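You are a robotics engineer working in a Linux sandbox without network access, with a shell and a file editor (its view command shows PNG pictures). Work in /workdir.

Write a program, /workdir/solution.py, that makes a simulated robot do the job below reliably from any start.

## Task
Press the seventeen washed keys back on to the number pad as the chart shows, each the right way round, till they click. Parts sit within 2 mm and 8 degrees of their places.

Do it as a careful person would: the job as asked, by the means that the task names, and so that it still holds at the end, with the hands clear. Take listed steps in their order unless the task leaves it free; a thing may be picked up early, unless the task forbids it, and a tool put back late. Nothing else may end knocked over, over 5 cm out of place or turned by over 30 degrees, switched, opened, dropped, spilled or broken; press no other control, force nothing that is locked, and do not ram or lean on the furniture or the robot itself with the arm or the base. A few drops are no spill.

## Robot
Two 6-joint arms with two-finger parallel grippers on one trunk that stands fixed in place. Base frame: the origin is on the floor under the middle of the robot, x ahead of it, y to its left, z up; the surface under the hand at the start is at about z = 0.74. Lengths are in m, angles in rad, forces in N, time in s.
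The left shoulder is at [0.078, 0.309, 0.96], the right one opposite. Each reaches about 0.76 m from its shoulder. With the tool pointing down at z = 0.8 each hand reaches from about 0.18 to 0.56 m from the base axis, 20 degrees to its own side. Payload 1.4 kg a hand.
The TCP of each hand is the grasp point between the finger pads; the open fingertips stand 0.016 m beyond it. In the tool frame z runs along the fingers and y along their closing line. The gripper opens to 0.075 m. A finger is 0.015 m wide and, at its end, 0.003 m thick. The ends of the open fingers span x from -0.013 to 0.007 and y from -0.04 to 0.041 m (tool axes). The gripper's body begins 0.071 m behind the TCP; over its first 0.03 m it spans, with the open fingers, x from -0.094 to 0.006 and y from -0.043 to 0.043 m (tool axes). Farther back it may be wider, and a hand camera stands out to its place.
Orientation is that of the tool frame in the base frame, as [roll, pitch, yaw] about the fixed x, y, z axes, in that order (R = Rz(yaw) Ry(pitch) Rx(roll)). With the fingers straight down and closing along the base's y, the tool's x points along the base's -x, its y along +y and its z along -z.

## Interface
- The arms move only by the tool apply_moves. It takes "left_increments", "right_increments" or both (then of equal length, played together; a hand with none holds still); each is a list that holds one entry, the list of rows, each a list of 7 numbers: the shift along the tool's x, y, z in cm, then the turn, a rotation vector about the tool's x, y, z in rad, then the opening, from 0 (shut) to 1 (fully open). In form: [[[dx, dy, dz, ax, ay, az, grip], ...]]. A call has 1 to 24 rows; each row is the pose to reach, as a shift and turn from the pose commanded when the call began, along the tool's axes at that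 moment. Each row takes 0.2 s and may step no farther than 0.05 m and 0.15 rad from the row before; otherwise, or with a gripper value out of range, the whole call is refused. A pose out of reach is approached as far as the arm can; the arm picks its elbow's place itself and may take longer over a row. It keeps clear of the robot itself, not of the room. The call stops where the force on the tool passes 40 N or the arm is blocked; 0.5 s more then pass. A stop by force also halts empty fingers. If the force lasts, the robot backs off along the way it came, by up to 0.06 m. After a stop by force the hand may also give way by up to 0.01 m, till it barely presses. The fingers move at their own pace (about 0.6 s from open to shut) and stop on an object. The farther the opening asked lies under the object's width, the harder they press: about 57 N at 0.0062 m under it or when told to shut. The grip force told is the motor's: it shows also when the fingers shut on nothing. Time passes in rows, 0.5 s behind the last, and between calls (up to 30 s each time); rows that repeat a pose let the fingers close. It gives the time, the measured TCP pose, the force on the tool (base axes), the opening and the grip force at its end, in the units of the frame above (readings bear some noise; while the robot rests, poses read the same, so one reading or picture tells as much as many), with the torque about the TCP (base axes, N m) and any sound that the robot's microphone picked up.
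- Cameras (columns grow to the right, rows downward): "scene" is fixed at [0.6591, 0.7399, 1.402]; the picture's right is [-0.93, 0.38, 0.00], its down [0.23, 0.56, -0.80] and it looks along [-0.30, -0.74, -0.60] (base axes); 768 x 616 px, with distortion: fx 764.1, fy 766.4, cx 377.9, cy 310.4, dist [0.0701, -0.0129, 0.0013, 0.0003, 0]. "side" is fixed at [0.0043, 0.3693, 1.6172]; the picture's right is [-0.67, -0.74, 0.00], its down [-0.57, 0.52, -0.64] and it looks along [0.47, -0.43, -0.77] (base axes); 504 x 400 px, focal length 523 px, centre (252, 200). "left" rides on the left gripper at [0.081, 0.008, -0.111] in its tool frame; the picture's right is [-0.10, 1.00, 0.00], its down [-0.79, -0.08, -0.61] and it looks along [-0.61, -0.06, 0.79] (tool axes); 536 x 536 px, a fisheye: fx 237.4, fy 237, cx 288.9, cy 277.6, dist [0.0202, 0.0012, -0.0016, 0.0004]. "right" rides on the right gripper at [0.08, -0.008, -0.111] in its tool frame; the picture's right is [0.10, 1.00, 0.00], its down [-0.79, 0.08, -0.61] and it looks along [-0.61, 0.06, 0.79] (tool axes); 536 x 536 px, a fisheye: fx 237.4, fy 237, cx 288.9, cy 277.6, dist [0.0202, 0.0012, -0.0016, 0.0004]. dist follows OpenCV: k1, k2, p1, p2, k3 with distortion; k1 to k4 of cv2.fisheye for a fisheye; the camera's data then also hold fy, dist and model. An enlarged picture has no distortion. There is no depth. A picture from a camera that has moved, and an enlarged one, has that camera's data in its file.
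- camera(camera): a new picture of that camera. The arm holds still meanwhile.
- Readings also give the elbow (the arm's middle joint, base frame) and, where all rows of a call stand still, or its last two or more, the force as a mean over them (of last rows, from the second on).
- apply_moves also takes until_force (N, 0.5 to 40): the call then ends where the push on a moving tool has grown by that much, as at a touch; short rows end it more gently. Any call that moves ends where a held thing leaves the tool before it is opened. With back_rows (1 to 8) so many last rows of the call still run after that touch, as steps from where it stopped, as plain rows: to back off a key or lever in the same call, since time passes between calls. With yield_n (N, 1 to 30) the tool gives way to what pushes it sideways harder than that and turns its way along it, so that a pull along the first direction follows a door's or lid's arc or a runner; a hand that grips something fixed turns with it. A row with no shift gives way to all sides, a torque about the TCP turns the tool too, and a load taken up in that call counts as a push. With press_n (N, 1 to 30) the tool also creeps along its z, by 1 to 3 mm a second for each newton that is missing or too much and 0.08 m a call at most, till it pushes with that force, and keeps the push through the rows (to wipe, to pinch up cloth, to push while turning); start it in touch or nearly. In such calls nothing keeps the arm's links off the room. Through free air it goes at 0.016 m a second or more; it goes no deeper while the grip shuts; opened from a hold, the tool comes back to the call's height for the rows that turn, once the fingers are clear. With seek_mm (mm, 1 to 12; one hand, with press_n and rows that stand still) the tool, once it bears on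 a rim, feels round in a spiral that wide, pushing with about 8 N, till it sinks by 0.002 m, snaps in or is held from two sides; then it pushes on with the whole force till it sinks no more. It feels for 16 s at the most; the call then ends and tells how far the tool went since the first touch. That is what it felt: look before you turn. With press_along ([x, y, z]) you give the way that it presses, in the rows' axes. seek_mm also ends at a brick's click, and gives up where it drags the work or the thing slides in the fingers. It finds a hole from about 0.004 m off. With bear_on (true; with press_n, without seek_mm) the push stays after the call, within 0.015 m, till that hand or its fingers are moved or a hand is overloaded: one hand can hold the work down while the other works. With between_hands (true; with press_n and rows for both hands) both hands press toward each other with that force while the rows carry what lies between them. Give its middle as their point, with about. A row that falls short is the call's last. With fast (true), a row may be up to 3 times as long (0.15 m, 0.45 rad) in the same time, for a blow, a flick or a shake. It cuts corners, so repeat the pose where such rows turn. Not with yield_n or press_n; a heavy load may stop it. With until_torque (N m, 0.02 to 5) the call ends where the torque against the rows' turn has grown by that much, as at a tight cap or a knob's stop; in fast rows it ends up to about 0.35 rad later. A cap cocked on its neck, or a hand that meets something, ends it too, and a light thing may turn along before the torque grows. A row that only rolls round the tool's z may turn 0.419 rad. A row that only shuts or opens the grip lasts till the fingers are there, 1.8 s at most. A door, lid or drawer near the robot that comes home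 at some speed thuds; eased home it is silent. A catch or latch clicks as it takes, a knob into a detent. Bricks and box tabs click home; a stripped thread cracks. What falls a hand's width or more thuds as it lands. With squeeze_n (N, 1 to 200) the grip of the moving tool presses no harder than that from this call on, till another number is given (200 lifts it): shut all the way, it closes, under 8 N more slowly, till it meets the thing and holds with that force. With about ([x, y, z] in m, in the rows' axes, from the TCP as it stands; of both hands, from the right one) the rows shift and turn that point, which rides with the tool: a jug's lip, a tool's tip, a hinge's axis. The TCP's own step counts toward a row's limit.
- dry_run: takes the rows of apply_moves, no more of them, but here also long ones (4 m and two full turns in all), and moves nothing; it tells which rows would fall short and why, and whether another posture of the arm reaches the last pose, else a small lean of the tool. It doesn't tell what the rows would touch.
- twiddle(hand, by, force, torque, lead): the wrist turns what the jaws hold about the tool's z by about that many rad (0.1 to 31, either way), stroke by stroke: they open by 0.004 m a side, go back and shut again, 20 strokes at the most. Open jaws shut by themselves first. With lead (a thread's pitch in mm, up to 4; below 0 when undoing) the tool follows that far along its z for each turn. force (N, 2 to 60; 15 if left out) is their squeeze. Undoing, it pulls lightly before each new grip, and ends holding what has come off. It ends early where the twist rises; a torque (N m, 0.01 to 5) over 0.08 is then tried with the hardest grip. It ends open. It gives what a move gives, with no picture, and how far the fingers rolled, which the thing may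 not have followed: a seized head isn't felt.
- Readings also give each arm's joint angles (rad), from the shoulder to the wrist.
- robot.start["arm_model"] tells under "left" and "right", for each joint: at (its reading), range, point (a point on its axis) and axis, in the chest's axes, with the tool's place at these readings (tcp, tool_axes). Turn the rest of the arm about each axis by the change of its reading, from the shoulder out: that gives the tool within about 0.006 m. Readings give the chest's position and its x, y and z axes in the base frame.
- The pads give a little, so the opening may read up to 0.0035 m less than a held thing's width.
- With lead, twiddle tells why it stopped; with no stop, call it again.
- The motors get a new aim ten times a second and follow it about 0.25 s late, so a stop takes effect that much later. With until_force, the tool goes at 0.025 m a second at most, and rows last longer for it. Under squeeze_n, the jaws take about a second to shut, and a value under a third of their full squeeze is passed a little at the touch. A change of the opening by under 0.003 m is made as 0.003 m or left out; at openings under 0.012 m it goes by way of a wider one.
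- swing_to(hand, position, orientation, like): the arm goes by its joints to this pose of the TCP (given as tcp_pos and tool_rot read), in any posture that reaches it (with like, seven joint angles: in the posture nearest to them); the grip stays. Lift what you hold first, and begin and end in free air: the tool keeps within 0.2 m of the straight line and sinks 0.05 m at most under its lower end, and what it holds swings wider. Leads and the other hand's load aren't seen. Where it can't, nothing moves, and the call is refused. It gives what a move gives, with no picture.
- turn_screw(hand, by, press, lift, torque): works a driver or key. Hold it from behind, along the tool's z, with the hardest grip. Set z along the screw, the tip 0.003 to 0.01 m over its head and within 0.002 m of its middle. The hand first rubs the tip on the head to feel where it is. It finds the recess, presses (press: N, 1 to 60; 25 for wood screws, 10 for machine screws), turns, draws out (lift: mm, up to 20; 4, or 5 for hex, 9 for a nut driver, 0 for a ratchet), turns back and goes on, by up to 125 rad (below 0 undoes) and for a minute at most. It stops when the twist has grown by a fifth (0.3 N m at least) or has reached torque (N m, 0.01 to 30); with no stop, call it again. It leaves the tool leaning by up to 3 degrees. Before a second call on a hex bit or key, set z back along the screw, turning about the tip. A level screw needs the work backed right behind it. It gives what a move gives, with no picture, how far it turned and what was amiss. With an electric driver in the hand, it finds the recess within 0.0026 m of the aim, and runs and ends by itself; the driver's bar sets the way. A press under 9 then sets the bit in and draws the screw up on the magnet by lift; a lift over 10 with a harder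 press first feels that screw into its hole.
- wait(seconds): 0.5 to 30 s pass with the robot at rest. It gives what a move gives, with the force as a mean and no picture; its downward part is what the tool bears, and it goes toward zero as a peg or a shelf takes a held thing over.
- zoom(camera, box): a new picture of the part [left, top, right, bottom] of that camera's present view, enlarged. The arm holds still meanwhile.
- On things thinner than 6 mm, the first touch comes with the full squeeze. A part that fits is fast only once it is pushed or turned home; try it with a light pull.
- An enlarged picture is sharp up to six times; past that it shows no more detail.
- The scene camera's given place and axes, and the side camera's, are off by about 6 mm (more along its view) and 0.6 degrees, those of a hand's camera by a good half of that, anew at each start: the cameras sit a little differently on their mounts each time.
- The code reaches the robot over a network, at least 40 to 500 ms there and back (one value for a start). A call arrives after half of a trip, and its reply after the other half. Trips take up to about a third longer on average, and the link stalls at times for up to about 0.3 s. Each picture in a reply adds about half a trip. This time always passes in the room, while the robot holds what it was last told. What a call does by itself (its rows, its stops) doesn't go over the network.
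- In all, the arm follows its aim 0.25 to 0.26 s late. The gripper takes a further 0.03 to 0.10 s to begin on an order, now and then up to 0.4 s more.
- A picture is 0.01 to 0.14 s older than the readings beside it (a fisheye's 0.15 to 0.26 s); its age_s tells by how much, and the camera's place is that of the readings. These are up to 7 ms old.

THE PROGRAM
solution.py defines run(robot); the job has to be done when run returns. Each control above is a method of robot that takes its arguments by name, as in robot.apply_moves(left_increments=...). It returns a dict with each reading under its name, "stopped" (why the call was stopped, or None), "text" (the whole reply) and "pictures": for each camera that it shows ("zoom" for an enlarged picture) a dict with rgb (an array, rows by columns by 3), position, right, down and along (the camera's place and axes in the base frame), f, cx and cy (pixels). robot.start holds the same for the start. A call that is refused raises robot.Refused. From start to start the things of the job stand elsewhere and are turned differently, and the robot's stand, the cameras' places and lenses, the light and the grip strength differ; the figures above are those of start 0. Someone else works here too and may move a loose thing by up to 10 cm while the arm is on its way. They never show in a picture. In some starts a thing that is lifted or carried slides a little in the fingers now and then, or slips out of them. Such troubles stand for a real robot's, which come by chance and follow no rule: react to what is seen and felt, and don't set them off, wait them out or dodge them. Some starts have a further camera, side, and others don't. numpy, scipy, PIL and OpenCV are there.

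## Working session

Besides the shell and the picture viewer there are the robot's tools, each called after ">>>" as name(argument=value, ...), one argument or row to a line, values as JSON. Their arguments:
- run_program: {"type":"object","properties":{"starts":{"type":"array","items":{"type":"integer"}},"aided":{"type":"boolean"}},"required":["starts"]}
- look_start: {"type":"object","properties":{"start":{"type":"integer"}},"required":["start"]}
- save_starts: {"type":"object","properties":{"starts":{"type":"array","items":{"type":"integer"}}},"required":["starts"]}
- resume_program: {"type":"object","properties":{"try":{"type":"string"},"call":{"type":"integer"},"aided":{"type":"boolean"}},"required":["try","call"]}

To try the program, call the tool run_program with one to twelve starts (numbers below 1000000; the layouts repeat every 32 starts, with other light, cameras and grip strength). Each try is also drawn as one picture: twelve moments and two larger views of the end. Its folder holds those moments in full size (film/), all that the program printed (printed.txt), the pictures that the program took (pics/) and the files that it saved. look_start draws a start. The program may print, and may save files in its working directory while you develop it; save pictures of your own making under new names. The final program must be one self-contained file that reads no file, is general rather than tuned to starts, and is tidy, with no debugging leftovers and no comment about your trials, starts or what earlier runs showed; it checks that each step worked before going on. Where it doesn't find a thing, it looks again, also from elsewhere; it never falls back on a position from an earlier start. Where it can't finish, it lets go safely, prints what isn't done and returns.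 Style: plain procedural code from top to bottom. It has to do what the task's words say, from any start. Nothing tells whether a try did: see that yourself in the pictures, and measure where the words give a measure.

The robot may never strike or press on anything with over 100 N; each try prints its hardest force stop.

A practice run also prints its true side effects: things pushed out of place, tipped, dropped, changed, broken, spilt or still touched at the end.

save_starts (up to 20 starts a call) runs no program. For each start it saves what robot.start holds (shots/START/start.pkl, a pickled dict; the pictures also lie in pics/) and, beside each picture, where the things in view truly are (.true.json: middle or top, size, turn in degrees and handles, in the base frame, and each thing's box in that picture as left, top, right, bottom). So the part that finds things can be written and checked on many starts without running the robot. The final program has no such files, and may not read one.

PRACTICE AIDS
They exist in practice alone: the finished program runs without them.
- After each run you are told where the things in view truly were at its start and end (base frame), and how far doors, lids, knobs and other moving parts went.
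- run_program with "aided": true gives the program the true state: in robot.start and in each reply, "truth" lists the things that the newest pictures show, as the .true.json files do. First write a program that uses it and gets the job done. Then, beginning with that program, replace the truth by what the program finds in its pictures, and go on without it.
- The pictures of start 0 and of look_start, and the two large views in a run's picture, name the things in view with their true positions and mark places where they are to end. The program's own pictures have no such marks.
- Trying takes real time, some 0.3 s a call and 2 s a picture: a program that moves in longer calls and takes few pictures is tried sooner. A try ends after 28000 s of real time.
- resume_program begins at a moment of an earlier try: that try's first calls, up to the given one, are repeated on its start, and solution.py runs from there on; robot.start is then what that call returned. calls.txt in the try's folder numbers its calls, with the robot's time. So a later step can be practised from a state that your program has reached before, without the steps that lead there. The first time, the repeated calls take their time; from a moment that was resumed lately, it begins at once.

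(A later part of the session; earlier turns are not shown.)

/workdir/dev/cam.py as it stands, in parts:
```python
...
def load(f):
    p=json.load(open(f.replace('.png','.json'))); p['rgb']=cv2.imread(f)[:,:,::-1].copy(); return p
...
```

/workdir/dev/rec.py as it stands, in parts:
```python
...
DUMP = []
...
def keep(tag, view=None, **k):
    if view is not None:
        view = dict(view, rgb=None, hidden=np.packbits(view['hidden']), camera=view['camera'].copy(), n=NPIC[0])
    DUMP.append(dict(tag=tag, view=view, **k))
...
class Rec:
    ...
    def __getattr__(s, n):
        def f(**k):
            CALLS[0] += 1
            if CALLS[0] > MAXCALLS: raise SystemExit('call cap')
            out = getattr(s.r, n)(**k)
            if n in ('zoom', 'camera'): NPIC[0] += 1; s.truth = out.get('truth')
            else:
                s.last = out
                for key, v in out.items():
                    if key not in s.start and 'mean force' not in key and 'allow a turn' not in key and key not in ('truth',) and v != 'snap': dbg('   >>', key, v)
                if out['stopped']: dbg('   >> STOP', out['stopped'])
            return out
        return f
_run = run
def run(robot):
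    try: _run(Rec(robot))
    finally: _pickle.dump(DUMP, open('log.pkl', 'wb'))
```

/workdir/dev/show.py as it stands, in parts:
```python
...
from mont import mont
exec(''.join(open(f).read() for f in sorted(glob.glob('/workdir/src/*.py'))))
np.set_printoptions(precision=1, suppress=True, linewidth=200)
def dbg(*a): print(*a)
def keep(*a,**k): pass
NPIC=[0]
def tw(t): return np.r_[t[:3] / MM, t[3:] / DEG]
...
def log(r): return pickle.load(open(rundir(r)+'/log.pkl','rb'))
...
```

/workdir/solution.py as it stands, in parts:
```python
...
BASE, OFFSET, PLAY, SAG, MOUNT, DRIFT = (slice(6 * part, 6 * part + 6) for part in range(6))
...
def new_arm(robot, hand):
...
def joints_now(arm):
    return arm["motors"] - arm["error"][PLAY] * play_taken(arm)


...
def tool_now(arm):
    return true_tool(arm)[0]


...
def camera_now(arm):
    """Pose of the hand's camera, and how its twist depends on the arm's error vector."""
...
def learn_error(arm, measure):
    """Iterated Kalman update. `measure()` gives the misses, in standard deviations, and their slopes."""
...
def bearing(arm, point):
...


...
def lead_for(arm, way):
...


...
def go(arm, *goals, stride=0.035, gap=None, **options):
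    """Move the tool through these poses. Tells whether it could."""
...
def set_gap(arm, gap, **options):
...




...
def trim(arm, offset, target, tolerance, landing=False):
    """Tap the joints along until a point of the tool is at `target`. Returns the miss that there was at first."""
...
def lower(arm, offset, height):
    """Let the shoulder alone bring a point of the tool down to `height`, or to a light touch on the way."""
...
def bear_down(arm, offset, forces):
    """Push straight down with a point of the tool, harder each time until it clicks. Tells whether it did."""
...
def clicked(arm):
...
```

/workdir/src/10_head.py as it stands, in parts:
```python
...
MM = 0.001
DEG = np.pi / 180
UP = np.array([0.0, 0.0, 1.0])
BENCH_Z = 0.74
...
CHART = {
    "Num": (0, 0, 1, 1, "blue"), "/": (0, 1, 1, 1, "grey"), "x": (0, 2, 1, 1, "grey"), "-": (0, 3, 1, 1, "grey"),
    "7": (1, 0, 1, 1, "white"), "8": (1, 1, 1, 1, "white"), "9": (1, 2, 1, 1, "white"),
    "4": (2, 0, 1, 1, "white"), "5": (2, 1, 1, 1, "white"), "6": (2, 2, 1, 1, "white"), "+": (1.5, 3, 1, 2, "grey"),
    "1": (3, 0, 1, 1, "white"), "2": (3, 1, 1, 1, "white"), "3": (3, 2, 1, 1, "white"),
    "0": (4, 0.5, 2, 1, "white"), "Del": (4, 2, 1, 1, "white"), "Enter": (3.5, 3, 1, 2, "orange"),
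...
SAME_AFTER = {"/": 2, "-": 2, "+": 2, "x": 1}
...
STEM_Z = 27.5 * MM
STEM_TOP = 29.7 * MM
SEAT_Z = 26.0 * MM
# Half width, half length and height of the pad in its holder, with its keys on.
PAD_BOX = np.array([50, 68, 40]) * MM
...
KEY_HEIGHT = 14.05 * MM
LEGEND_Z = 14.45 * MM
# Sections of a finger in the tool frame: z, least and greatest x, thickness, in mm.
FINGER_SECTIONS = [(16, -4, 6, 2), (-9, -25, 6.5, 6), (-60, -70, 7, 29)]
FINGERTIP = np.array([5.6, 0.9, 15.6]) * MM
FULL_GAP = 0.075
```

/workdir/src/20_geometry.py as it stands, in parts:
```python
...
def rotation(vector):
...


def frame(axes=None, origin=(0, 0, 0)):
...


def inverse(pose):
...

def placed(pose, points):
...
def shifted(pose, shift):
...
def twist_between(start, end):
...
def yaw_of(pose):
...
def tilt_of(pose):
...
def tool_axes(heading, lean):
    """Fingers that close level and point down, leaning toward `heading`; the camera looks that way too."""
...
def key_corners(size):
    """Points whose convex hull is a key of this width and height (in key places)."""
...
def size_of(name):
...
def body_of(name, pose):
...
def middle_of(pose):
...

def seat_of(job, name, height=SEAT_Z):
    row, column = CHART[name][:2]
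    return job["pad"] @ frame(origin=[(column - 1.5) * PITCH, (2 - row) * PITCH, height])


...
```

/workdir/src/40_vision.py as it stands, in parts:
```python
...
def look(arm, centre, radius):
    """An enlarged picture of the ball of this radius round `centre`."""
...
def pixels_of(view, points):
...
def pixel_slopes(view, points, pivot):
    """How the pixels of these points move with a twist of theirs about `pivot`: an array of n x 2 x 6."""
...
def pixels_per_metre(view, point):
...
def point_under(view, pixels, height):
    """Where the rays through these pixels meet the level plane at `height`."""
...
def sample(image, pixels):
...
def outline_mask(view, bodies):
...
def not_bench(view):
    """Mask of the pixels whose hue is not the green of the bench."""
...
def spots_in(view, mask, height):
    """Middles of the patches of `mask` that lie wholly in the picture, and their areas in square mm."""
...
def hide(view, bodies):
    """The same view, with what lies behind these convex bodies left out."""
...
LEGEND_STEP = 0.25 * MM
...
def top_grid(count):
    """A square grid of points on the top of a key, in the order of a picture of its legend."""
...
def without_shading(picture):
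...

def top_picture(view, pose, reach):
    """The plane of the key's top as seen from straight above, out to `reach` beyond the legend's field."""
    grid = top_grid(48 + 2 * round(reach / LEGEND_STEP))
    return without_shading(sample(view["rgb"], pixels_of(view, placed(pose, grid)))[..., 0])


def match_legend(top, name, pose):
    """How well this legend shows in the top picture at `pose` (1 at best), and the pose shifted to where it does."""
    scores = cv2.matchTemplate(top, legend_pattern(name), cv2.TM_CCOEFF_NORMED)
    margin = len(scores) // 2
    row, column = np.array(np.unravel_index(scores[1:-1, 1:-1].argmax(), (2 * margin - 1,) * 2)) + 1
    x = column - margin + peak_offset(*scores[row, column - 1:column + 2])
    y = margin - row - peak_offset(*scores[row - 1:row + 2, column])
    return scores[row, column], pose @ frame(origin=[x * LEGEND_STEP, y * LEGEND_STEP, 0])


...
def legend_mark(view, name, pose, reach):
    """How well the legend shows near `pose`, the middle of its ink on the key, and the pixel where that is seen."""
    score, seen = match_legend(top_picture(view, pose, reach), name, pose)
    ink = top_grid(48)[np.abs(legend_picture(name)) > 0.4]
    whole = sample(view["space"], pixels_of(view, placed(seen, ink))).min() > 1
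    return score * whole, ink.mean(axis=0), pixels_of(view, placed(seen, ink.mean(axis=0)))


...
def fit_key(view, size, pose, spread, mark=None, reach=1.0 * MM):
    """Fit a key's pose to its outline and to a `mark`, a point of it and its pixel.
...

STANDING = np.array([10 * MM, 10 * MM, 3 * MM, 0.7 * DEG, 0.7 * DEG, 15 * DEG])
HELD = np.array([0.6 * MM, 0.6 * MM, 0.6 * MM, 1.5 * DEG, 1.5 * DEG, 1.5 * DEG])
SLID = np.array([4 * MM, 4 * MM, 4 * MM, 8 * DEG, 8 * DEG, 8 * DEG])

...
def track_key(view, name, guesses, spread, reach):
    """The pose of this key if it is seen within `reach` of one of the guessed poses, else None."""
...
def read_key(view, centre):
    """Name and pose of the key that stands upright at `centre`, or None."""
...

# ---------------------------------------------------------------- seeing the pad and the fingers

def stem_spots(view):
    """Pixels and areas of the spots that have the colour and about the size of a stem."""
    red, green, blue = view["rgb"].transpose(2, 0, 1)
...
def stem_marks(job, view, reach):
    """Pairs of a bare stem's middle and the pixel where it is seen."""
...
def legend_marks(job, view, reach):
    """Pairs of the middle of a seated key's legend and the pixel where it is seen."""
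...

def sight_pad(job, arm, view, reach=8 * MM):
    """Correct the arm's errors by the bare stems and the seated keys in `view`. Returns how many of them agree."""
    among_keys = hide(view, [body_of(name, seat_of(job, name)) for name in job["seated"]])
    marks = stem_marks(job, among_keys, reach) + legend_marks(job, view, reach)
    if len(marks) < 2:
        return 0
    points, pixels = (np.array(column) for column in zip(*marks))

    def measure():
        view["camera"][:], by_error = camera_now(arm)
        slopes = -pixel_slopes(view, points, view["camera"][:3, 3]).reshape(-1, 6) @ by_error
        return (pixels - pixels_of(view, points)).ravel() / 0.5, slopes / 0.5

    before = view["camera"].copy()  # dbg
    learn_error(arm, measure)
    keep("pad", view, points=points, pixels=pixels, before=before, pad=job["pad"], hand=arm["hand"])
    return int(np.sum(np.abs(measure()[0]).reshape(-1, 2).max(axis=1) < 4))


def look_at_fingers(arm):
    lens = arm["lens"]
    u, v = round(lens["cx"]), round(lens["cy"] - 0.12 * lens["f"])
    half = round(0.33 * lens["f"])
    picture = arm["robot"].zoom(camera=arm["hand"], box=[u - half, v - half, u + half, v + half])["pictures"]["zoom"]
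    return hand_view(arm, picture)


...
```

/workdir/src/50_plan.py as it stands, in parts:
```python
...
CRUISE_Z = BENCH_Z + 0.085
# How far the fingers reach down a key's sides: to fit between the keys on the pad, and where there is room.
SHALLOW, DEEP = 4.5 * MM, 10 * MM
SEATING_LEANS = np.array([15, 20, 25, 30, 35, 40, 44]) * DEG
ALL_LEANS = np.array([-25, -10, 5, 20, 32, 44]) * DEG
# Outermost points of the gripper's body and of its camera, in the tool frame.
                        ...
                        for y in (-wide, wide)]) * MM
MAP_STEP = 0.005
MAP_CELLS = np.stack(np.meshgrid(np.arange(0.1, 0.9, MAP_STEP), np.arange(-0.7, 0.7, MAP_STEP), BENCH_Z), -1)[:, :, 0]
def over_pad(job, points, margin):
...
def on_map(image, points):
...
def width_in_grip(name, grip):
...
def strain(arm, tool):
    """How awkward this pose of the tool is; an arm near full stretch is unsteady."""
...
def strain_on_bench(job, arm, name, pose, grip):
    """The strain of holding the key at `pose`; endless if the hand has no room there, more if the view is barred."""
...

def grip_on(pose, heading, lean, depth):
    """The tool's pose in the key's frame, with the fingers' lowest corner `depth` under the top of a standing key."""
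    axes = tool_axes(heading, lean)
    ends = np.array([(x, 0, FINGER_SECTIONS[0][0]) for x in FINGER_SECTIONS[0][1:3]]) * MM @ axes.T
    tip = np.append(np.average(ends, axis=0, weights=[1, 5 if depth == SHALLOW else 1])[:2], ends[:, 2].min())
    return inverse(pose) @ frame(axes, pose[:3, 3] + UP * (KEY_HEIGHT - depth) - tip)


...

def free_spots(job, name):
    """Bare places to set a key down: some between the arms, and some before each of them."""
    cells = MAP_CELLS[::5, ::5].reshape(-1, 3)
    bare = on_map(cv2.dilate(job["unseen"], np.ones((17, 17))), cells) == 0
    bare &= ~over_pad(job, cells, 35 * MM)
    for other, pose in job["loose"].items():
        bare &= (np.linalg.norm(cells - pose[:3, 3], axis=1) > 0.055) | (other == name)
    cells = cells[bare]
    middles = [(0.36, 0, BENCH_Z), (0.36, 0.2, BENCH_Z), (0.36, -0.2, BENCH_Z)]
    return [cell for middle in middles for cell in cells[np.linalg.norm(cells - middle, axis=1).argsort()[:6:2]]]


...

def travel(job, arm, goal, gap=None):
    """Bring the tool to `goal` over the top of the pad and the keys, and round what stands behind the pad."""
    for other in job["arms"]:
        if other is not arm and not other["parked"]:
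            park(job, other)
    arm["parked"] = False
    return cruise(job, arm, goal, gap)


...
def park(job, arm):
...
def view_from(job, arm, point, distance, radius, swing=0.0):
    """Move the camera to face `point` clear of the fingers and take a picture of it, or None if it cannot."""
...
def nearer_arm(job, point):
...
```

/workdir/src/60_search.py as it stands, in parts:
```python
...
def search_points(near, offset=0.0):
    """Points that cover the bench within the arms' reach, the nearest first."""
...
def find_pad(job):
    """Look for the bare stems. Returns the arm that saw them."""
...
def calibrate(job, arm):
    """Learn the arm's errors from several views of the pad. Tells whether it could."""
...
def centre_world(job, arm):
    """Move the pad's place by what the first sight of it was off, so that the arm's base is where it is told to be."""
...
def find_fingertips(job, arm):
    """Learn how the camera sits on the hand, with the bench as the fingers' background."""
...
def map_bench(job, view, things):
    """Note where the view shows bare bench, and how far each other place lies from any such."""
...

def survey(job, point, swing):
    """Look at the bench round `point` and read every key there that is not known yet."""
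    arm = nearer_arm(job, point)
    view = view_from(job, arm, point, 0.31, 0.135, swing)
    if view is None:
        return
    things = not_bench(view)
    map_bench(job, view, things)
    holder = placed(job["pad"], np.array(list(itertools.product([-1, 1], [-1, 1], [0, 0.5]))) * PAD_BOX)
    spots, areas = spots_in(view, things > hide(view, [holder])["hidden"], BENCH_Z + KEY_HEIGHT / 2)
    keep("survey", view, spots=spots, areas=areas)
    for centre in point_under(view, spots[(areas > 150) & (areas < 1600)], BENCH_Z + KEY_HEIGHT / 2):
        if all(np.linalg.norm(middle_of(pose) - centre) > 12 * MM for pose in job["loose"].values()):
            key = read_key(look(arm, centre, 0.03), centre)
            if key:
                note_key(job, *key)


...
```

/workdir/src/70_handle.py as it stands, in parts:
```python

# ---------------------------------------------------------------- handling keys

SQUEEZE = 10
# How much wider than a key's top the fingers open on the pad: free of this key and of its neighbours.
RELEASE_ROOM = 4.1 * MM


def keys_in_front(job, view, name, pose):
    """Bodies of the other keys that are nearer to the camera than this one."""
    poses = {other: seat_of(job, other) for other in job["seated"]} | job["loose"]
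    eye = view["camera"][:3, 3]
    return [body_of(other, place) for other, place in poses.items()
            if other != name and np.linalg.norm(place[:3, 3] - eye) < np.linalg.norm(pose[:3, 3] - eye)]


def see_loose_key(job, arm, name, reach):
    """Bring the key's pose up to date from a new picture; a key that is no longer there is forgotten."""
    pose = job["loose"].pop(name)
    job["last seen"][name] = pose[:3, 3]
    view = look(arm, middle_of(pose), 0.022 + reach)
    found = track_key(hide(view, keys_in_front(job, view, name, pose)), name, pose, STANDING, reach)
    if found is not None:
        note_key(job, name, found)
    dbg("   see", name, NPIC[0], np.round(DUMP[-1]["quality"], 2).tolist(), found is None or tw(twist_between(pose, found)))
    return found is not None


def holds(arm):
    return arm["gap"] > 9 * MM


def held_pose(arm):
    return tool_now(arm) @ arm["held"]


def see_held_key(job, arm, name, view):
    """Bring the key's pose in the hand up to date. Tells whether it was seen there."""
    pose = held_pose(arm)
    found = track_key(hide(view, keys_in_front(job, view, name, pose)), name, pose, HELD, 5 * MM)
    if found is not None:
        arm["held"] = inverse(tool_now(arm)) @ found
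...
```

```bash
cd /workdir && python - <<'E'
def sub(p,old,new):
    p='/workdir/src/'+p; s=open(p).read(); assert s.count(old)==1,(p,old,s.count(old)); open(p,'w').write(s.replace(old,new))
def between(p,a,b,new):
    p='/workdir/src/'+p; s=open(p).read(); i=s.index(a); j=s.index(b,i) if b else len(s); open(p,'w').write(s[:i]+new+s[j:])
open('/workdir/dev/ed.py','w').write('''def sub(p,old,new):
    p='/workdir/src/'+p; s=open(p).read(); assert s.count(old)==1,(p,old,s.count(old)); open(p,'w').write(s.replace(old,new))
def between(p,a,b,new):
    p='/workdir/src/'+p; s=open(p).read(); i=s.index(a); j=s.index(b,i) if b else len(s); open(p,'w').write(s[:i]+new+s[j:])
''')
sub('10_head.py','STEM_TOP = 29.7','STEM_TOP = 29.3'); sub('10_head.py','SEAT_Z = 26.0','SEAT_Z = 25.7')
sub('10_head.py','FULL_GAP = 0.075','''# The point between the fingertips' corners that are lowest when the hand leans forward.
PINCH = np.array([6, 0, 16]) * MM
FULL_GAP = 0.075''')
between('40_vision.py','def top_picture','def match_legend','''def top_picture(view, pose, reach):
    """The plane of the key's top as seen from straight above, out to `reach` across the line of sight."""
    eye = placed(inverse(pose), view["camera"][:3, 3]) - UP * LEGEND_Z
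    grid = top_grid(48 + 2 * round(reach / max(eye[2] / np.linalg.norm(eye), 0.35) / LEGEND_STEP))
    return without_shading(sample(view["rgb"], pixels_of(view, placed(pose, grid)))[..., 0])


''')
sub('40_vision.py','''    whole = sample(view["space"], pixels_of(view, placed(seen, ink))).min() > 1
    return score * whole,''','''    whole = sample(view["space"], pixels_of(view, placed(seen, ink))).min() > 1
    facing = placed(inverse(pose), view["camera"][:3, 3])[2] > LEGEND_Z + 0.015
    return score * whole * facing,''')
sub('40_vision.py','HELD = np.array([0.6 * MM, 0.6 * MM, 0.6 * MM, 1.5 * DEG, 1.5 * DEG, 1.5 * DEG])\nSLID = np.array([4 * MM, 4 * MM, 4 * MM, 8 * DEG, 8 * DEG, 8 * DEG])',
 'HELD = np.repeat([0.15 * MM, 0.4 * DEG], 3)\nSLID = np.repeat([3 * MM, 5 * DEG], 3)')
sub('40_vision.py','STANDING = np','# How far the guessed pose of a key may be off: on the bench, firm in the hand, and after it has moved in the hand.\nSTANDING = np')
between('40_vision.py','def sight_pad','def look_at_fingers','''def pad_marks(job, view, reach):
    """Points of the pad and their pixels, without those that are shifted otherwise than most."""
    among_keys = hide(view, [body_of(name, seat_of(job, name)) for name in job["seated"]])
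    marks = stem_marks(job, among_keys, reach) + legend_marks(job, view, reach)
    points, pixels = (np.array([mark[part] for mark in marks]).reshape(-1, 3 - part) for part in (0, 1))
    shifts = (pixels - pixels_of(view, points)) / pixels_per_metre(view, job["pad"][:3, 3])
    alike = np.linalg.norm(shifts - shifts[:, None], axis=2) < 0.4 * reach
    agreed = max(alike, key=np.sum, default=[])
    return points[agreed], pixels[agreed]


def sight_pad(job, arm, view, reach=8 * MM):
    """Correct the arm's errors by the bare stems and the seated keys in `view`. Returns how many of them agree."""
    def measure():
        view["camera"][:], by_error = camera_now(arm)
        slopes = -pixel_slopes(view, points, view["camera"][:3, 3]).reshape(-1, 6) @ by_error
        return (pixels - pixels_of(view, points)).ravel() / noise, slopes / noise[:, None]

    before = view["camera"].copy()  # dbg
    doubt = arm["doubt"]
    for within in (reach, 3 * MM):
        points, pixels = pad_marks(job, view, within)
        if len(points) < 2:
            return 0
        noise = np.where(points[:, 2] < BENCH_Z + STEM_TOP, 0.35, 0.7).repeat(2)
        arm["doubt"] = doubt
        learn_error(arm, measure)
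    keep("pad", view, points=points, pixels=pixels, before=before, pad=job["pad"], hand=arm["hand"], seated=set(job["seated"]))
    return int(np.sum(np.abs(measure()[0]).reshape(-1, 2).max(axis=1) < 5))


''')
sub('40_vision.py','''

# ---------------------------------------------------------------- seeing the pad and the fingers
''','''

def read_fallen_key(view, centre, size):
    """The pose of the key of this size that lies on its side or its top at `centre`, or None."""
    patches = cv2.connectedComponents(not_bench(view))[1]
    column, row = np.clip(pixels_of(view, centre), 0, np.array(patches.shape[::-1]) - 1).astype(int)
    if not patches[row, column]:
        return None
    patch = patches == patches[row, column]
    centre = point_under(view, np.argwhere(patch).mean(axis=0)[::-1], centre[2])
    guesses = []
    for tilt, yaw in itertools.product(FALLEN_TILTS, np.arange(0, 360, 10) * DEG):
        pose = resting(size, rotation(UP * yaw) @ rotation(tilt), [*centre[:2], BENCH_Z])
        guesses.append((np.sum(outline_mask(view, [placed(pose, key_corners(size))]) != patch), pose))
    guesses.sort(key=lambda guess: guess[0])
    pose, share = max((fit_key(view, size, pose, STANDING, reach=1.5 * MM) for _, pose in guesses[:30]),
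                      key=lambda fit: fit[1])
    keep("fallen", view, pose=pose, size=size, centre=centre, quality=(0, share))
    dbg("  fallen", NPIC[0], size, "%.2f" % share, pose[:3, 3] / MM, "%.0f" % (tilt_of(pose) / DEG))
    return pose if share > 0.65 else None


# ---------------------------------------------------------------- seeing the pad and the fingers
''')
sub('10_head.py','LEGEND_Z = 14.45 * MM\n','''LEGEND_Z = 14.45 * MM
# Turns that lay a standing key on a sloping side, or on its top.
FALLEN_TILTS = np.array([(105, 0, 0), (0, 105, 0), (180, 0, 0)]) * DEG
''')
sub('20_geometry.py','def seat_of','''def resting(size, axes, spot):
    """The pose of a key with these axes that touches the bench with its middle over `spot`."""
    lowest = (key_corners(size) @ axes[2]).min()
    return frame(axes, spot - np.append(middle_of(frame(axes))[:2], lowest))


def spot_under(name, pose):
    return np.append(middle_of(pose)[:2], body_of(name, pose)[:, 2].min())


def stands(pose):
    return tilt_of(pose) < 40 * DEG


def seat_of''')

# ---- plan
sub('50_plan.py','''# How far the fingers reach down a key's sides: to fit between the keys on the pad, and where there is room.
SHALLOW, DEEP = 4.5 * MM, 10 * MM
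SEATING_LEANS = np.array([15, 20, 25, 30, 35, 40, 44]) * DEG
ALL_LEANS = np.array([-25, -10, 5, 20, 32, 44]) * DEG''','''# Height of the fingertips over the bench: in a grip that fits between the keys on the pad, and in a firm one.
SHALLOW, DEEP = 9 * MM, 3.5 * MM
SEATING_LEANS = np.array([15, 20, 25, 30, 35, 40, 43]) * DEG
ALL_LEANS = np.array([-32, -15, 5, 20, 32, 44]) * DEG''')
between('50_plan.py','def grip_on','def free_spots','''def grip_on(name, pose, heading, lean, height):
    """The tool's pose in the frame of a key on the bench, with the fingers' lowest corner at `height`."""
    axes = tool_axes(heading, lean)
    ends = np.array([(x, 0, FINGER_SECTIONS[0][0]) for x in FINGER_SECTIONS[0][1:3]]) * MM @ axes.T
    tip = np.append(np.average(ends, axis=0, weights=[1, 9 if height == SHALLOW else 1])[:2], ends[:, 2].min())
    return inverse(pose) @ frame(axes, spot_under(name, pose) + UP * height - tip)


def headings_for(pose):
    """The headings in which the fingers close on two opposite sides of a key on the bench."""
    level = [axis for axis in pose[:3, :2].T if abs(axis[2]) < 0.4]
    return [np.arctan2(axis[1], axis[0]) + side * np.pi / 2 for axis in level for side in (-1, 1)]


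def seating_plan(job, name, pose):
    """The easiest way to take the key from `pose` straight to its seat: strain, arm, grip and the seat's turn."""
    plans = [(np.inf, None, None, None)]
    quarters = range(0, 4, SAME_AFTER.get(name, 4)) if stands(pose) else []
    for arm, quarter, lean in itertools.product(job["arms"], quarters, SEATING_LEANS):
        grip = grip_on(name, pose, yaw_of(pose) + (quarter + 1) * np.pi / 2, lean, SHALLOW)
        seat = seat_of(job, name) @ frame(rotation(UP * -quarter * np.pi / 2))
        known = (name, arm["hand"], lean)
        if known not in job["seat strain"]:
            job["seat strain"][known] = strain(arm, seat @ grip)
        plans.append((job["seat strain"][known], arm, grip, seat))
    least = min(plan[0] for plan in plans)
    plans = [(2 * (cost - least) + strain_on_bench(job, arm, name, pose, grip), arm, grip, seat)
             for cost, arm, grip, seat in plans if cost < least + 1]
    return min(plans, key=lambda plan: plan[0], default=(np.inf, None, None, None))


''')
between('50_plan.py','def free_spots','def travel','''def free_spots(job, name, middles):
    """Bare places to set a key down, a few near each of these points."""
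    cells = MAP_CELLS[::4, ::4].reshape(-1, 3)
    bare = on_map(cv2.dilate(job["unseen"], np.ones((15, 15))), cells) == 0
    bare &= ~over_pad(job, cells, 35 * MM)
    for other, pose in job["loose"].items():
        bare &= (np.linalg.norm(cells - pose[:3, 3], axis=1) > 0.055) | (other == name)
    cells = cells[bare]
    nearest = [np.linalg.norm(cells[:, :2] - middle, axis=1).argsort() for middle in middles]
    return [cell for order in nearest for cell in cells[order[:12:4]]]


def firm_grips(job, name, pose):
    """All ways to take a firm hold of a key on the bench: strain, arm and grip."""
    takes = []
    for arm, heading, lean in itertools.product(job["arms"], headings_for(pose), ALL_LEANS):
        grip = grip_on(name, pose, heading, lean, DEEP)
        takes.append((strain_on_bench(job, arm, name, pose, grip), arm, grip))
    return sorted((take for take in takes if take[0] < np.inf), key=lambda take: take[0])


def relay_plan(job, name, takes):
    """A way to set a standing key down where it is easy to seat from: arm, grip and the key's new pose, or None."""
    best, plan = np.inf, None
    spots = free_spots(job, name, [(0.36, y) for y in (0, 0.1, -0.1, 0.22, -0.22)])
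    for turn in np.array([0, 30, -30, 60, -60, 90, -90, 130, -130]) * DEG:
        for spot in spots:
            goal = frame(rotation(UP * (yaw_of(job["pad"]) + turn)), spot)
            onward = seating_plan(job, name, goal)[0]
            onward = 2 * onward if onward < EASY else 40 + 20 * abs(turn) + 50 * abs(spot[1])
            for cost, arm, grip in takes:
                if onward + cost < best:
                    total = onward + cost + strain_on_bench(job, arm, name, goal, grip)
                    if total < best:
                        best, plan = total, (arm, grip, goal)
        if best < 20 and turn <= 0:
            break
    dbg("  relay cost %.1f" % best)
    return plan


def work_left(arm, pose):
    """A measure of what it will take to stand a key up that is let go at `pose`."""
    if stands(pose):
        return 0
    if not 85 * DEG < tilt_of(pose) < 125 * DEG:
        return 120
    outward = rotation(UP * bearing(arm, pose[:3, 3]))[:, 0]
    return 70 + 30 * pose[:3, 2] @ outward


def righting_plan(job, name, takes):
    """A way to turn a fallen key up, or on toward that, by the hand's lean: arm, grip and new pose, or None."""
    plans = []
    for arm in job["arms"]:
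        middles = [arm["foot"][:2] + [x, y] for x, y in [(0.25, 0), (0.2, 0.15), (0.2, -0.15), (0.38, 0)]]
        for spot, swing, lean in itertools.product(free_spots(job, name, middles), (0, 0.8, -0.8, 1.6, -1.6), ALL_LEANS):
            axes = tool_axes(bearing(arm, spot) + swing, lean)
            for cost, _, grip in (take for take in takes if take[1] is arm):
                goal = resting(size_of(name), axes @ grip[:3, :3].T, spot)
                plans.append((cost + work_left(arm, goal) + 10 * tilt_of(goal) + abs(swing), arm, grip, goal))
    for _, arm, grip, goal in sorted(plans, key=lambda plan: plan[0]):
        if strain_on_bench(job, arm, name, goal, grip) < 12:
            return arm, grip, goal
    return None


''')
sub('50_plan.py','MAP_STEP = 0.005','# The greatest strain at which a key is taken straight to its seat.\nEASY = 3.2\nMAP_STEP = 0.005')

# ---- search
between('60_search.py','def survey',None,'''def survey(job, point, swing, fallen):
    """Look at the bench round `point` and read every key there that is not known yet, or may be the `fallen` one."""
    arm = nearer_arm(job, point)
    view = view_from(job, arm, point, 0.31, 0.135, swing)
    if view is None:
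        return
    things = not_bench(view)
    map_bench(job, view, things)
    holder = placed(job["pad"], np.array(list(itertools.product([-1, 1], [-1, 1], [0, 0.5]))) * PAD_BOX)
    spots, areas = spots_in(view, things > hide(view, [holder])["hidden"], BENCH_Z + KEY_HEIGHT / 2)
    keep("survey", view, spots=spots, areas=areas)
    for centre in point_under(view, spots[(areas > 150) & (areas < 1600)], BENCH_Z + KEY_HEIGHT / 2):
        if all(np.linalg.norm(middle_of(pose) - centre) > 14 * MM for pose in job["loose"].values()):
            close_up = look(arm, centre, 0.03)
            name, pose = read_key(close_up, centre) or (fallen, None)
            if pose is None and fallen and fallen not in job["loose"]:
                pose = read_fallen_key(close_up, centre, size_of(fallen))
            if pose is not None and not (name in job["seated"] and over_pad(job, pose[:3, 3], 0.03)):
                note_key(job, name, pose)


def note_key(job, name, pose):
    job["loose"][name] = frame(rotation(UP * yaw_of(pose)), pose[:3, 3]) if stands(pose) else pose
    job["seated"].discard(name)
    job["clicked"].discard(name)


def search(job, names, near):
    """Survey the bench, outward from `near` and then from other sides, until these keys are found."""
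    views = [(near * [1, 1, 0] + UP * BENCH_Z, 0.0)]
    for offset, swing in [(0.0, 0.0), (0.07, 0.5), (-0.07, -0.5)]:
        views += [(point, swing) for point in search_points(near, offset)]
    for point, swing in views:
        missing = [name for name in names if name not in job["loose"]]
        if not missing:
            break
        survey(job, point, swing, missing[0] if len(missing) == 1 else None)
''')
open('/workdir/src/70_handle.py','w').write('''

# ---------------------------------------------------------------- handling keys

SQUEEZE = 10


def keys_in_front(job, view, name, pose):
    """Bodies of the other keys that are nearer to the camera than this one."""
    poses = {other: seat_of(job, other) for other in job["seated"]} | job["loose"]
    eye = view["camera"][:3, 3]
    return [body_of(other, place) for other, place in poses.items()
            if other != name and np.linalg.norm(place[:3, 3] - eye) < np.linalg.norm(pose[:3, 3] - eye) - 5 * MM]


def poses_around(view, pose, reach):
    """`pose`, shifted across the line of sight in steps out to `reach`."""
    steps = np.linspace(-reach, reach, 2 * round(reach / (2 * MM)) + 1)
    return [shifted(pose, view["camera"][:3, :2] @ shift) for shift in itertools.product(steps, steps)]


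def see_loose_key(job, arm, name, reach):
    """Bring the key's pose up to date from a new picture; a key that is no longer there is forgotten."""
    pose = job["loose"].pop(name)
    job["last seen"][name] = pose[:3, 3]
    view = look(arm, middle_of(pose), 0.022 + reach)
    view = hide(view, keys_in_front(job, view, name, pose))
    found = track_key(view, name, [pose] if stands(pose) else poses_around(view, pose, reach), STANDING, reach)
    if found is not None:
        note_key(job, name, found)
    dbg("   see", name, NPIC[0], np.round(DUMP[-1]["quality"], 2).tolist(), found is None or tw(twist_between(pose, found)))
    return found is not None


def holds(arm):
    return arm["gap"] > 9 * MM


def held_pose(arm):
    return tool_now(arm) @ arm["held"]


def see_held_key(job, arm, name, view, spread=HELD):
    """Bring the key's pose in the hand up to date. Tells whether it was seen there."""
    pose, pinch = held_pose(arm), tool_now(arm) @ frame(origin=PINCH)
    view = hide(view, keys_in_front(job, view, name, pose))
    found = track_key(view, name, [pose], spread, 3 * MM)
    if found is None or np.abs(twist_between(pose, found) / spread).max() > 4:
        swung = [pinch @ frame(rotation([0, turn * DEG, 0])) @ inverse(pinch) @ pose for turn in range(-36, 37, 12)]
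        found = track_key(view, name, [near for guess in swung for near in poses_around(view, guess, 2 * MM)], SLID, 4 * MM)
        dbg("   (wide)")
    if found is not None:
        arm["held"] = inverse(tool_now(arm)) @ found
    dbg("   held", NPIC[0], np.round(DUMP[-1]["quality"], 2).tolist(), found is None or tw(twist_between(np.eye(4), inverse(pose) @ found)), arm["gap"], placed(inverse(arm["held"]), PINCH) / MM)
    return found is not None


def fit_to_seat(arm, grip):
    """Whether the key sits in the hand nearly as `grip` meant it to, so that it can be pressed without tipping."""
    actual = inverse(arm["held"])
    miss = placed(actual, PINCH) - placed(grip, PINCH)
    turn = np.linalg.norm(twist_between(grip, actual)[3:])
    return np.linalg.norm(miss[:2]) < 2.3 * MM and -1.3 * MM < miss[2] < 2 * MM and turn < 7 * DEG


def pick(job, arm, name, grip, tolerance):
    """Take the key with this grip and lift it. Tells whether it is in the hand."""
    if not travel(job, arm, shifted(job["loose"][name] @ grip, UP * 0.025), width_in_grip(name, grip) + 10 * MM):
        return False
    if not see_loose_key(job, arm, name, 14 * MM):
        return False
    tool = job["loose"][name] @ grip
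    if not go(arm, shifted(tool, UP * 0.016), shifted(tool, UP * 1 * MM), stride=0.005):
        return False
    for _ in range(4):
        if not see_loose_key(job, arm, name, 4 * MM):
            return False
        if trim(arm, PINCH, placed(job["loose"][name] @ grip, PINCH), tolerance) < 3 * tolerance:
            break
    arm["held"] = inverse(tool_now(arm)) @ job["loose"].pop(name)
    arm["held"][1, 3] = 0
    set_gap(arm, 0, squeeze_n=SQUEEZE)
    go(arm, shifted(tool_now(arm), UP * 0.02), stride=0.01)
    return holds(arm)


def inspect_grip(job, arm, name):
    return see_held_key(job, arm, name, look(arm, middle_of(held_pose(arm)), 0.027), SLID)


def put_down(job, arm, name, goal):
    """Set the held key down on the bench at `goal` and lift the hand off it."""
    tool = goal @ inverse(arm["held"])
    if travel(job, arm, shifted(tool, UP * 0.015)) and go(arm, shifted(tool, UP * 0.005), stride=0.004):
        lower(arm, arm["held"][:3, 3], goal[2, 3] + 1 * MM)
    job["last seen"][name] = held_pose(arm)[:3, 3]
    if holds(arm) and tilt_of(goal) < 5 * DEG:
        note_key(job, name, held_pose(arm))
    send(arm, [joints_now(arm) + lead_for(arm, 0)] * 3, arm["gap"] + 10 * MM)
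    go(arm, shifted(tool_now(arm), UP * 0.02), stride=0.01)


def see_key_over_pad(job, arm, name, seat, reach=6 * MM):
    """Look at the held key and the pad together. Returns the key's twist from its seat, or None if it can't tell."""
    pose = held_pose(arm)
    job["last seen"][name] = pose[:3, 3]
    if not holds(arm):
        return None
    inward = (job["pad"][:3, 3] - seat[:3, 3]) * [0.3, 0.3, 0]
    view = look(arm, (pose[:3, 3] + middle_of(seat)) / 2 + inward, 0.042)
    marks = sight_pad(job, arm, hide(view, [body_of(name, pose)]), reach)
    seen = see_held_key(job, arm, name, view)
    dbg("   over", NPIC[0], marks, tw(twist_between(np.eye(4), inverse(seat_of(job, name)) @ held_pose(arm) @ frame(seat[:3, :3].T @ job["pad"][:3, :3]))))
    return twist_between(seat, held_pose(arm)) if seen and marks >= 2 else None


def find_stem(job, arm, name, grip, seat):
    """Bring the held key down until the stem is in its socket. Tells whether it is."""
    for offset in np.array([0, 0, 1, -1, 2, -2]) * MM:
        target = seat[:3, 3] + job["pad"][:3, :3] @ [0, offset, STEM_TOP - SEAT_Z - 0.7 * MM]
        if not fit_to_seat(arm, grip):
            return False
        go(arm, shifted(seat @ inverse(arm["held"]), UP * 7.5 * MM), stride=0.003)
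        for _ in range(4):
            if see_key_over_pad(job, arm, name, seat) is None or not fit_to_seat(arm, grip):
                return False
            if trim(arm, arm["held"][:3, 3], target, 0.35 * MM, landing=True) < 0.7 * MM:
                break
        lower(arm, arm["held"][:3, 3], seat[2, 3] + 1 * MM)
        miss = see_key_over_pad(job, arm, name, seat)
        if clicked(arm) or miss is not None and miss[2] < 2.2 * MM and np.linalg.norm(miss[:2]) < 2 * MM:
            return True
        go(arm, shifted(tool_now(arm), UP * 0.01), stride=0.003)
    return False


def let_go_on_pad(arm):
    """Open the fingers just clear of the seated key, so that they don't wedge between its neighbours, and lift."""
    width = arm["gap"]
    for more in (3.2 * MM, 4 * MM):
        set_gap(arm, width + more)
        if arm["gap"] > width + 1.5 * MM:
            break
    dbg("   open", arm["gap"], arm["robot"].last[arm["hand"] + "_gripper_force"])
    go(arm, shifted(tool_now(arm), UP * 0.016), stride=0.004)


def see_seated_key(job, arm, name, reach=6 * MM):
    """The twist of the key from its seat if it is seen on its stem, else None."""
    seat = seat_of(job, name)
    view = look(arm, middle_of(seat) + (job["pad"][:3, 3] - seat[:3, 3]) * [0.3, 0.3, 0], 0.042)
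    if sight_pad(job, arm, view, reach) < 2:
        return None
    found = track_key(hide(view, keys_in_front(job, view, name, seat)), name, [seat], ON_STEM, 3 * MM)
    dbg("   seated", NPIC[0], np.round(DUMP[-1]["quality"], 2).tolist(), tw(twist_between(np.eye(4), inverse(seat) @ DUMP[-1]["pose"])))
    return None if found is None else twist_between(seat, found)


ON_STEM = np.array([1 * MM, 1 * MM, 2 * MM, 2 * DEG, 2 * DEG, 3 * DEG])


def press_home(job, arm, name):
    """Press a key that is on its stem with the shut fingertips. Tells whether it clicked."""
    seat = seat_of(job, name)
    top = placed(seat, UP * (KEY_HEIGHT + 1 * MM))
    axes = [tool_axes(yaw_of(seat) + np.pi / 2, lean) for lean in SEATING_LEANS]
    tool = min((frame(each, top - each @ PINCH) for each in axes), key=lambda tool: strain(arm, tool))
    if not travel(job, arm, shifted(tool, UP * 0.016), 0) or see_seated_key(job, arm, name, 10 * MM) is None:
        return False
    go(arm, shifted(tool, UP * 5 * MM), stride=0.003)
    trim(arm, PINCH, top, 0.8 * MM, landing=True)
    arm["heard"] = ""
    lower(arm, PINCH, top[2])
    bear_down(arm, PINCH, (16, 24, 32))
    go(arm, shifted(tool_now(arm), UP * 0.016), stride=0.004)
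    return clicked(arm)


def seat_key(job, arm, name, grip, seat):
    """Carry the held key to its seat and press it home. Tells whether it is on its stem."""
    arm["heard"] = ""
    arrived = travel(job, arm, shifted(seat @ inverse(arm["held"]), UP * 0.022))
    job["last seen"][name] = held_pose(arm)[:3, 3]
    if not arrived or see_key_over_pad(job, arm, name, seat, 12 * MM) is None:
        return False
    if not find_stem(job, arm, name, grip, seat):
        return False
    bear_down(arm, arm["held"][:3, 3], (14, 18))
    let_go_on_pad(arm)
    job["seated"].add(name)
    see_seated_key(job, arm, name)
    if clicked(arm) or press_home(job, arm, name):
        job["clicked"].add(name)
    return True


def set_aside(job, arm, name, grip):
    """Put a key that can't be seated from this grip back on the bench, or open the hand if it has lost it."""
    if not holds(arm):
        return
    go(arm, shifted(tool_now(arm), UP * 0.02 * over_pad(job, tool_now(arm)[:3, 3], 0.02)), stride=0.005)
    inspect_grip(job, arm, name)
    for held in (arm["held"], inverse(grip)):
        plan = relay_plan(job, name, [(0, arm, inverse(held))])
        if plan:
            arm["held"] = held
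            put_down(job, arm, name, plan[2])
            return


def advance_key(job, name):
    """Do the next step for one key: find it, stand it up, move it to a better place, or seat it."""
    if name not in job["loose"]:
        search(job, [name], job["last seen"].get(name, job["pad"][:3, 3]))
    if name not in job["loose"]:
        return False
    pose = job["loose"][name]
    cost, arm, grip, seat = seating_plan(job, name, pose)
    dbg("KEY", name, "cost %.1f" % cost, arm and (arm["hand"], round(np.arcsin(-grip[2, 0]) / DEG)), "t", job["arms"][0]["robot"].last["t"], "call", CALLS[0], middle_of(pose) / MM, "%.0f %.0f" % (yaw_of(pose) / DEG, tilt_of(pose) / DEG))
    if cost < EASY:
        if pick(job, arm, name, grip, 0.5 * MM):
            if not (inspect_grip(job, arm, name) and fit_to_seat(arm, grip) and seat_key(job, arm, name, grip, seat)):
                dbg("  SET ASIDE", name, arm["gap"])
                set_aside(job, arm, name, grip)
        return True
    plan = (relay_plan if stands(pose) else righting_plan)(job, name, firm_grips(job, name, pose))
    if plan:
        arm, grip, goal = plan
        dbg("  relay", arm["hand"], round(np.arcsin(-(pose @ grip)[2, 0]) / DEG), goal[:3, 3] / MM, "%.0f %.0f" % (yaw_of(goal) / DEG, tilt_of(goal) / DEG))
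        if pick(job, arm, name, grip, 1.2 * MM):
            inspect_grip(job, arm, name)
            put_down(job, arm, name, goal)
    return plan is not None


def run(robot):
    job = {
        "arms": [new_arm(robot, hand) for hand in ("right", "left")], "pad": frame(origin=[0.5, 0, BENCH_Z]),
        "bench": np.zeros(MAP_CELLS.shape[:2], np.uint8), "loose": {}, "last seen": {}, "seated": set(),
        "clicked": set(), "seat strain": {},
    }
    first = find_pad(job)
    if first is None or not calibrate(job, first):
        print("Not done: the number pad was not found.")
        return
    centre_world(job, first)
    second = next(arm for arm in job["arms"] if arm is not first)
    if not (find_fingertips(job, first) and calibrate(job, second) and find_fingertips(job, second)):
        print("Not done: the hands could not be calibrated.")
        return
    dbg("PAD", job["pad"][:3, 3] / MM, yaw_of(job["pad"]) / DEG)
    search(job, CHART, job["pad"][:3, 3])
    keep("map", None, bench=job["bench"].copy(), unseen=job["unseen"], loose=dict(job["loose"]))
    for name in CHART:
        for _ in range(8):
            if name in job["seated"] or not advance_key(job, name):
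                break
    view_from(job, nearer_arm(job, job["pad"][:3, 3]), job["pad"][:3, 3] + UP * 0.04, 0.2, 0.07)
    for arm in job["arms"]:
        park(job, arm)
    print("missing", [name for name in CHART if name not in job["clicked"]])
''')
s=open('/workdir/dev/rec.py').read()
s=s.replace("key not in ('truth',)","key not in ('truth', 'stops so far') and not key.startswith('stopped')")
s=s.replace("_run = run\n","""_send = send
SENDS = []
def send(arm, aims, gap=None, **o):
    import sys as _s
    a0, m0 = arm['aim'].copy(), arm['motors'].copy()
    r = _send(arm, aims, gap, **o)
    SENDS.append(dict(by=_s._getframe(1).f_code.co_name, hand=arm['hand'], a0=a0, m0=m0, aims=np.array(aims), m1=arm['motors'].copy(), lead=arm['lead'].copy(), tap=arm['tap'].copy(), call=CALLS[0], play=arm['error'][PLAY].copy(), t=r['t'], force=r[arm['hand'] + '_wrist_force']))
    return r
_run = run
""").replace("finally: _pickle.dump(DUMP, open('log.pkl', 'wb'))","finally: _pickle.dump(DUMP, open('log.pkl', 'wb')); _pickle.dump(SENDS, open('sends.pkl', 'wb'))").replace("rgb=None,","rgb=None, space=None,").replace('1800','1300')
open('/workdir/dev/rec.py','w').write(s)
E
cat > dev/build.sh <<'E'
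cd /workdir && cat src/*.py dev/rec.py $1 > solution.py && python -c "compile(open('/workdir/solution.py').read(),'s','exec')"
E
sh dev/build.sh; python -m pyflakes solution.py 2>&1 | head; cat > /tmp/e.py <<'E'
import sys,time; sys.path.insert(0,'/workdir/dev')
from show import *
L=log(20)
class R: start=pickle.load(open('/workdir/shots/0/start.pkl','rb'))
m=[e for e in L if e['tag']=='map'][0]; pad=[e for e in L if e['tag']=='pad'][-1]['pad']
job={"arms":[new_arm(R,h) for h in ('right','left')],'pad':pad,'bench':m['bench'],'unseen':m['unseen'],'loose':dict(m['loose']),'seat strain':{},'seated':set(),'clicked':set()}
for name in CHART:
    t=time.time(); pose=job['loose'][name]; c,a,g,s=seating_plan(job,name,pose); out='%s %.1f %s'%(name,c,a and (a['hand'],round(np.arcsin(-g[2,0])/DEG)))
    if c>=EASY:
        a,g,goal=relay_plan(job,name,firm_grips(job,name,pose)); out+=' relay %s %d %s %.0f -> %.1f'%(a['hand'],round(np.arcsin(-g[2,0])/DEG),goal[:3,3]/MM,yaw_of(goal)/DEG,seating_plan(job,name,goal)[0])
    print(out,'%.1fs'%(time.time()-t))
    if name=='9':
      rng=np.random.default_rng(0)
      for k in range(8):
        pose=resting((1,1),rotation(UP*rng.uniform(0,6.3))@rotation(FALLEN_TILTS[k%3]),np.array([.5,.13,BENCH_Z]))
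        for step in range(5):
            t=time.time(); plan=righting_plan(job,name,firm_grips(job,name,pose))
            if not plan: print('    none'); break
            a,g,goal=plan; print('   ',k,a['hand'],round(np.arcsin(-(pose@g)[2,0])/DEG),round(np.arcsin(-(goal@g)[2,0])/DEG),goal[:3,3]/MM,'%.0f %.0f %.1fs'%(tilt_of(pose)/DEG,tilt_of(goal)/DEG,time.time()-t)); pose=goal
            if stands(pose): break
    job['loose'].pop(name)
E
python /tmp/e.py
```

```text
python3.13: No module named pyflakes
Num 0.3 ('right', 30) 0.2s
/ 2.6 ('left', 35) 0.3s
  relay cost 0.4
x inf ('right', 25) relay left 20 [360.   0. 740.] -92 -> 0.2 2.7s
  relay cost 0.2
- inf ('right', 20) relay left 20 [360.   0. 740.] -92 -> 0.1 1.9s
7 0.3 ('right', 30) 0.1s
8 3.0 ('left', 35) 0.2s
9 0.6 ('right', 25) 0.1s
    0 left 20 5 [326.6 197.5 749. ] 105 90 0.4s
    0 left 44 -32 [321.6 219.5 742. ] 90 14 0.5s
    1 left 44 -32 [323.3 219.  744. ] 105 29 0.3s
    2 left 44 -32 [245.1 135.5 750. ] 180 104 0.6s
    2 left 20 5 [447.  279.6 749. ] 104 89 0.5s
    2 left 32 -32 [322.8 219.1 743.5] 89 25 0.3s
    3 left -15 -32 [245.2 135.3 749. ] 105 88 0.3s
    3 left 32 -32 [322.7 219.2 743.4] 88 24 0.4s
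    4 left 20 32 [235.5 134.6 749.1] 105 93 0.2s
    4 left 32 -32 [323.3 219.  744. ] 93 29 0.4s
    5 left 32 -32 [326.  218.1 752. ] 180 116 0.5s
    5 left 32 5 [245. 115. 749.] 116 89 0.3s
    5 left 32 -32 [322.8 219.1 743.5] 89 25 0.4s
    6 left 20 5 [326.7 217.9 749. ] 105 90 0.2s
    6 left 32 -32 [322.9 219.1 743.6] 90 26 0.4s
    7 left 20 5 [326.6 197.5 749. ] 105 90 0.4s
    7 left 44 -32 [321.6 219.5 742. ] 90 14 0.5s
  relay cost 3.4
4 inf ('right', 20) relay right 32 [360.   0. 740.] -92 -> 0.1 1.3s
5 1.2 ('left', 30) 0.1s
6 1.0 ('right', 30) 0.1s
  relay cost 0.0
+ inf ('right', 15) relay left 20 [360.   0. 740.] -92 -> 0.0 1.5s
1 0.1 ('right', 25) 0.1s
2 0.0 ('right', 20) 0.1s
3 0.0 ('right', 20) 0.1s
0 0.0 ('right', 20) 0.1s
Del 0.9 ('left', 25) 0.2s
Enter 0.0 ('right', 20) 0.1s
```

```bash
cd /workdir && python - <<'E'
import sys; sys.path.insert(0,'/workdir/dev')
from ed import *
between('50_plan.py','def work_left','def righting_plan','''def work_left(arm, pose):
    """A measure of what it will take to stand a key up that is let go at `pose`."""
    if stands(pose):
        return 10 * tilt_of(pose)
    outward = rotation(UP * bearing(arm, pose[:3, 3]))[:, 0]
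    return 70 + 30 * pose[:3, 2] @ outward + 60 * abs(tilt_of(pose) - FALLEN_TILTS[0, 0])


''')
sub('50_plan.py','work_left(arm, goal) + 10 * tilt_of(goal) + abs(swing)','work_left(arm, goal) + abs(swing)')
E
echo 'MAXCALLS=150' > /tmp/cap.py; sh dev/build.sh /tmp/cap.py
```

```text
(no output)
```

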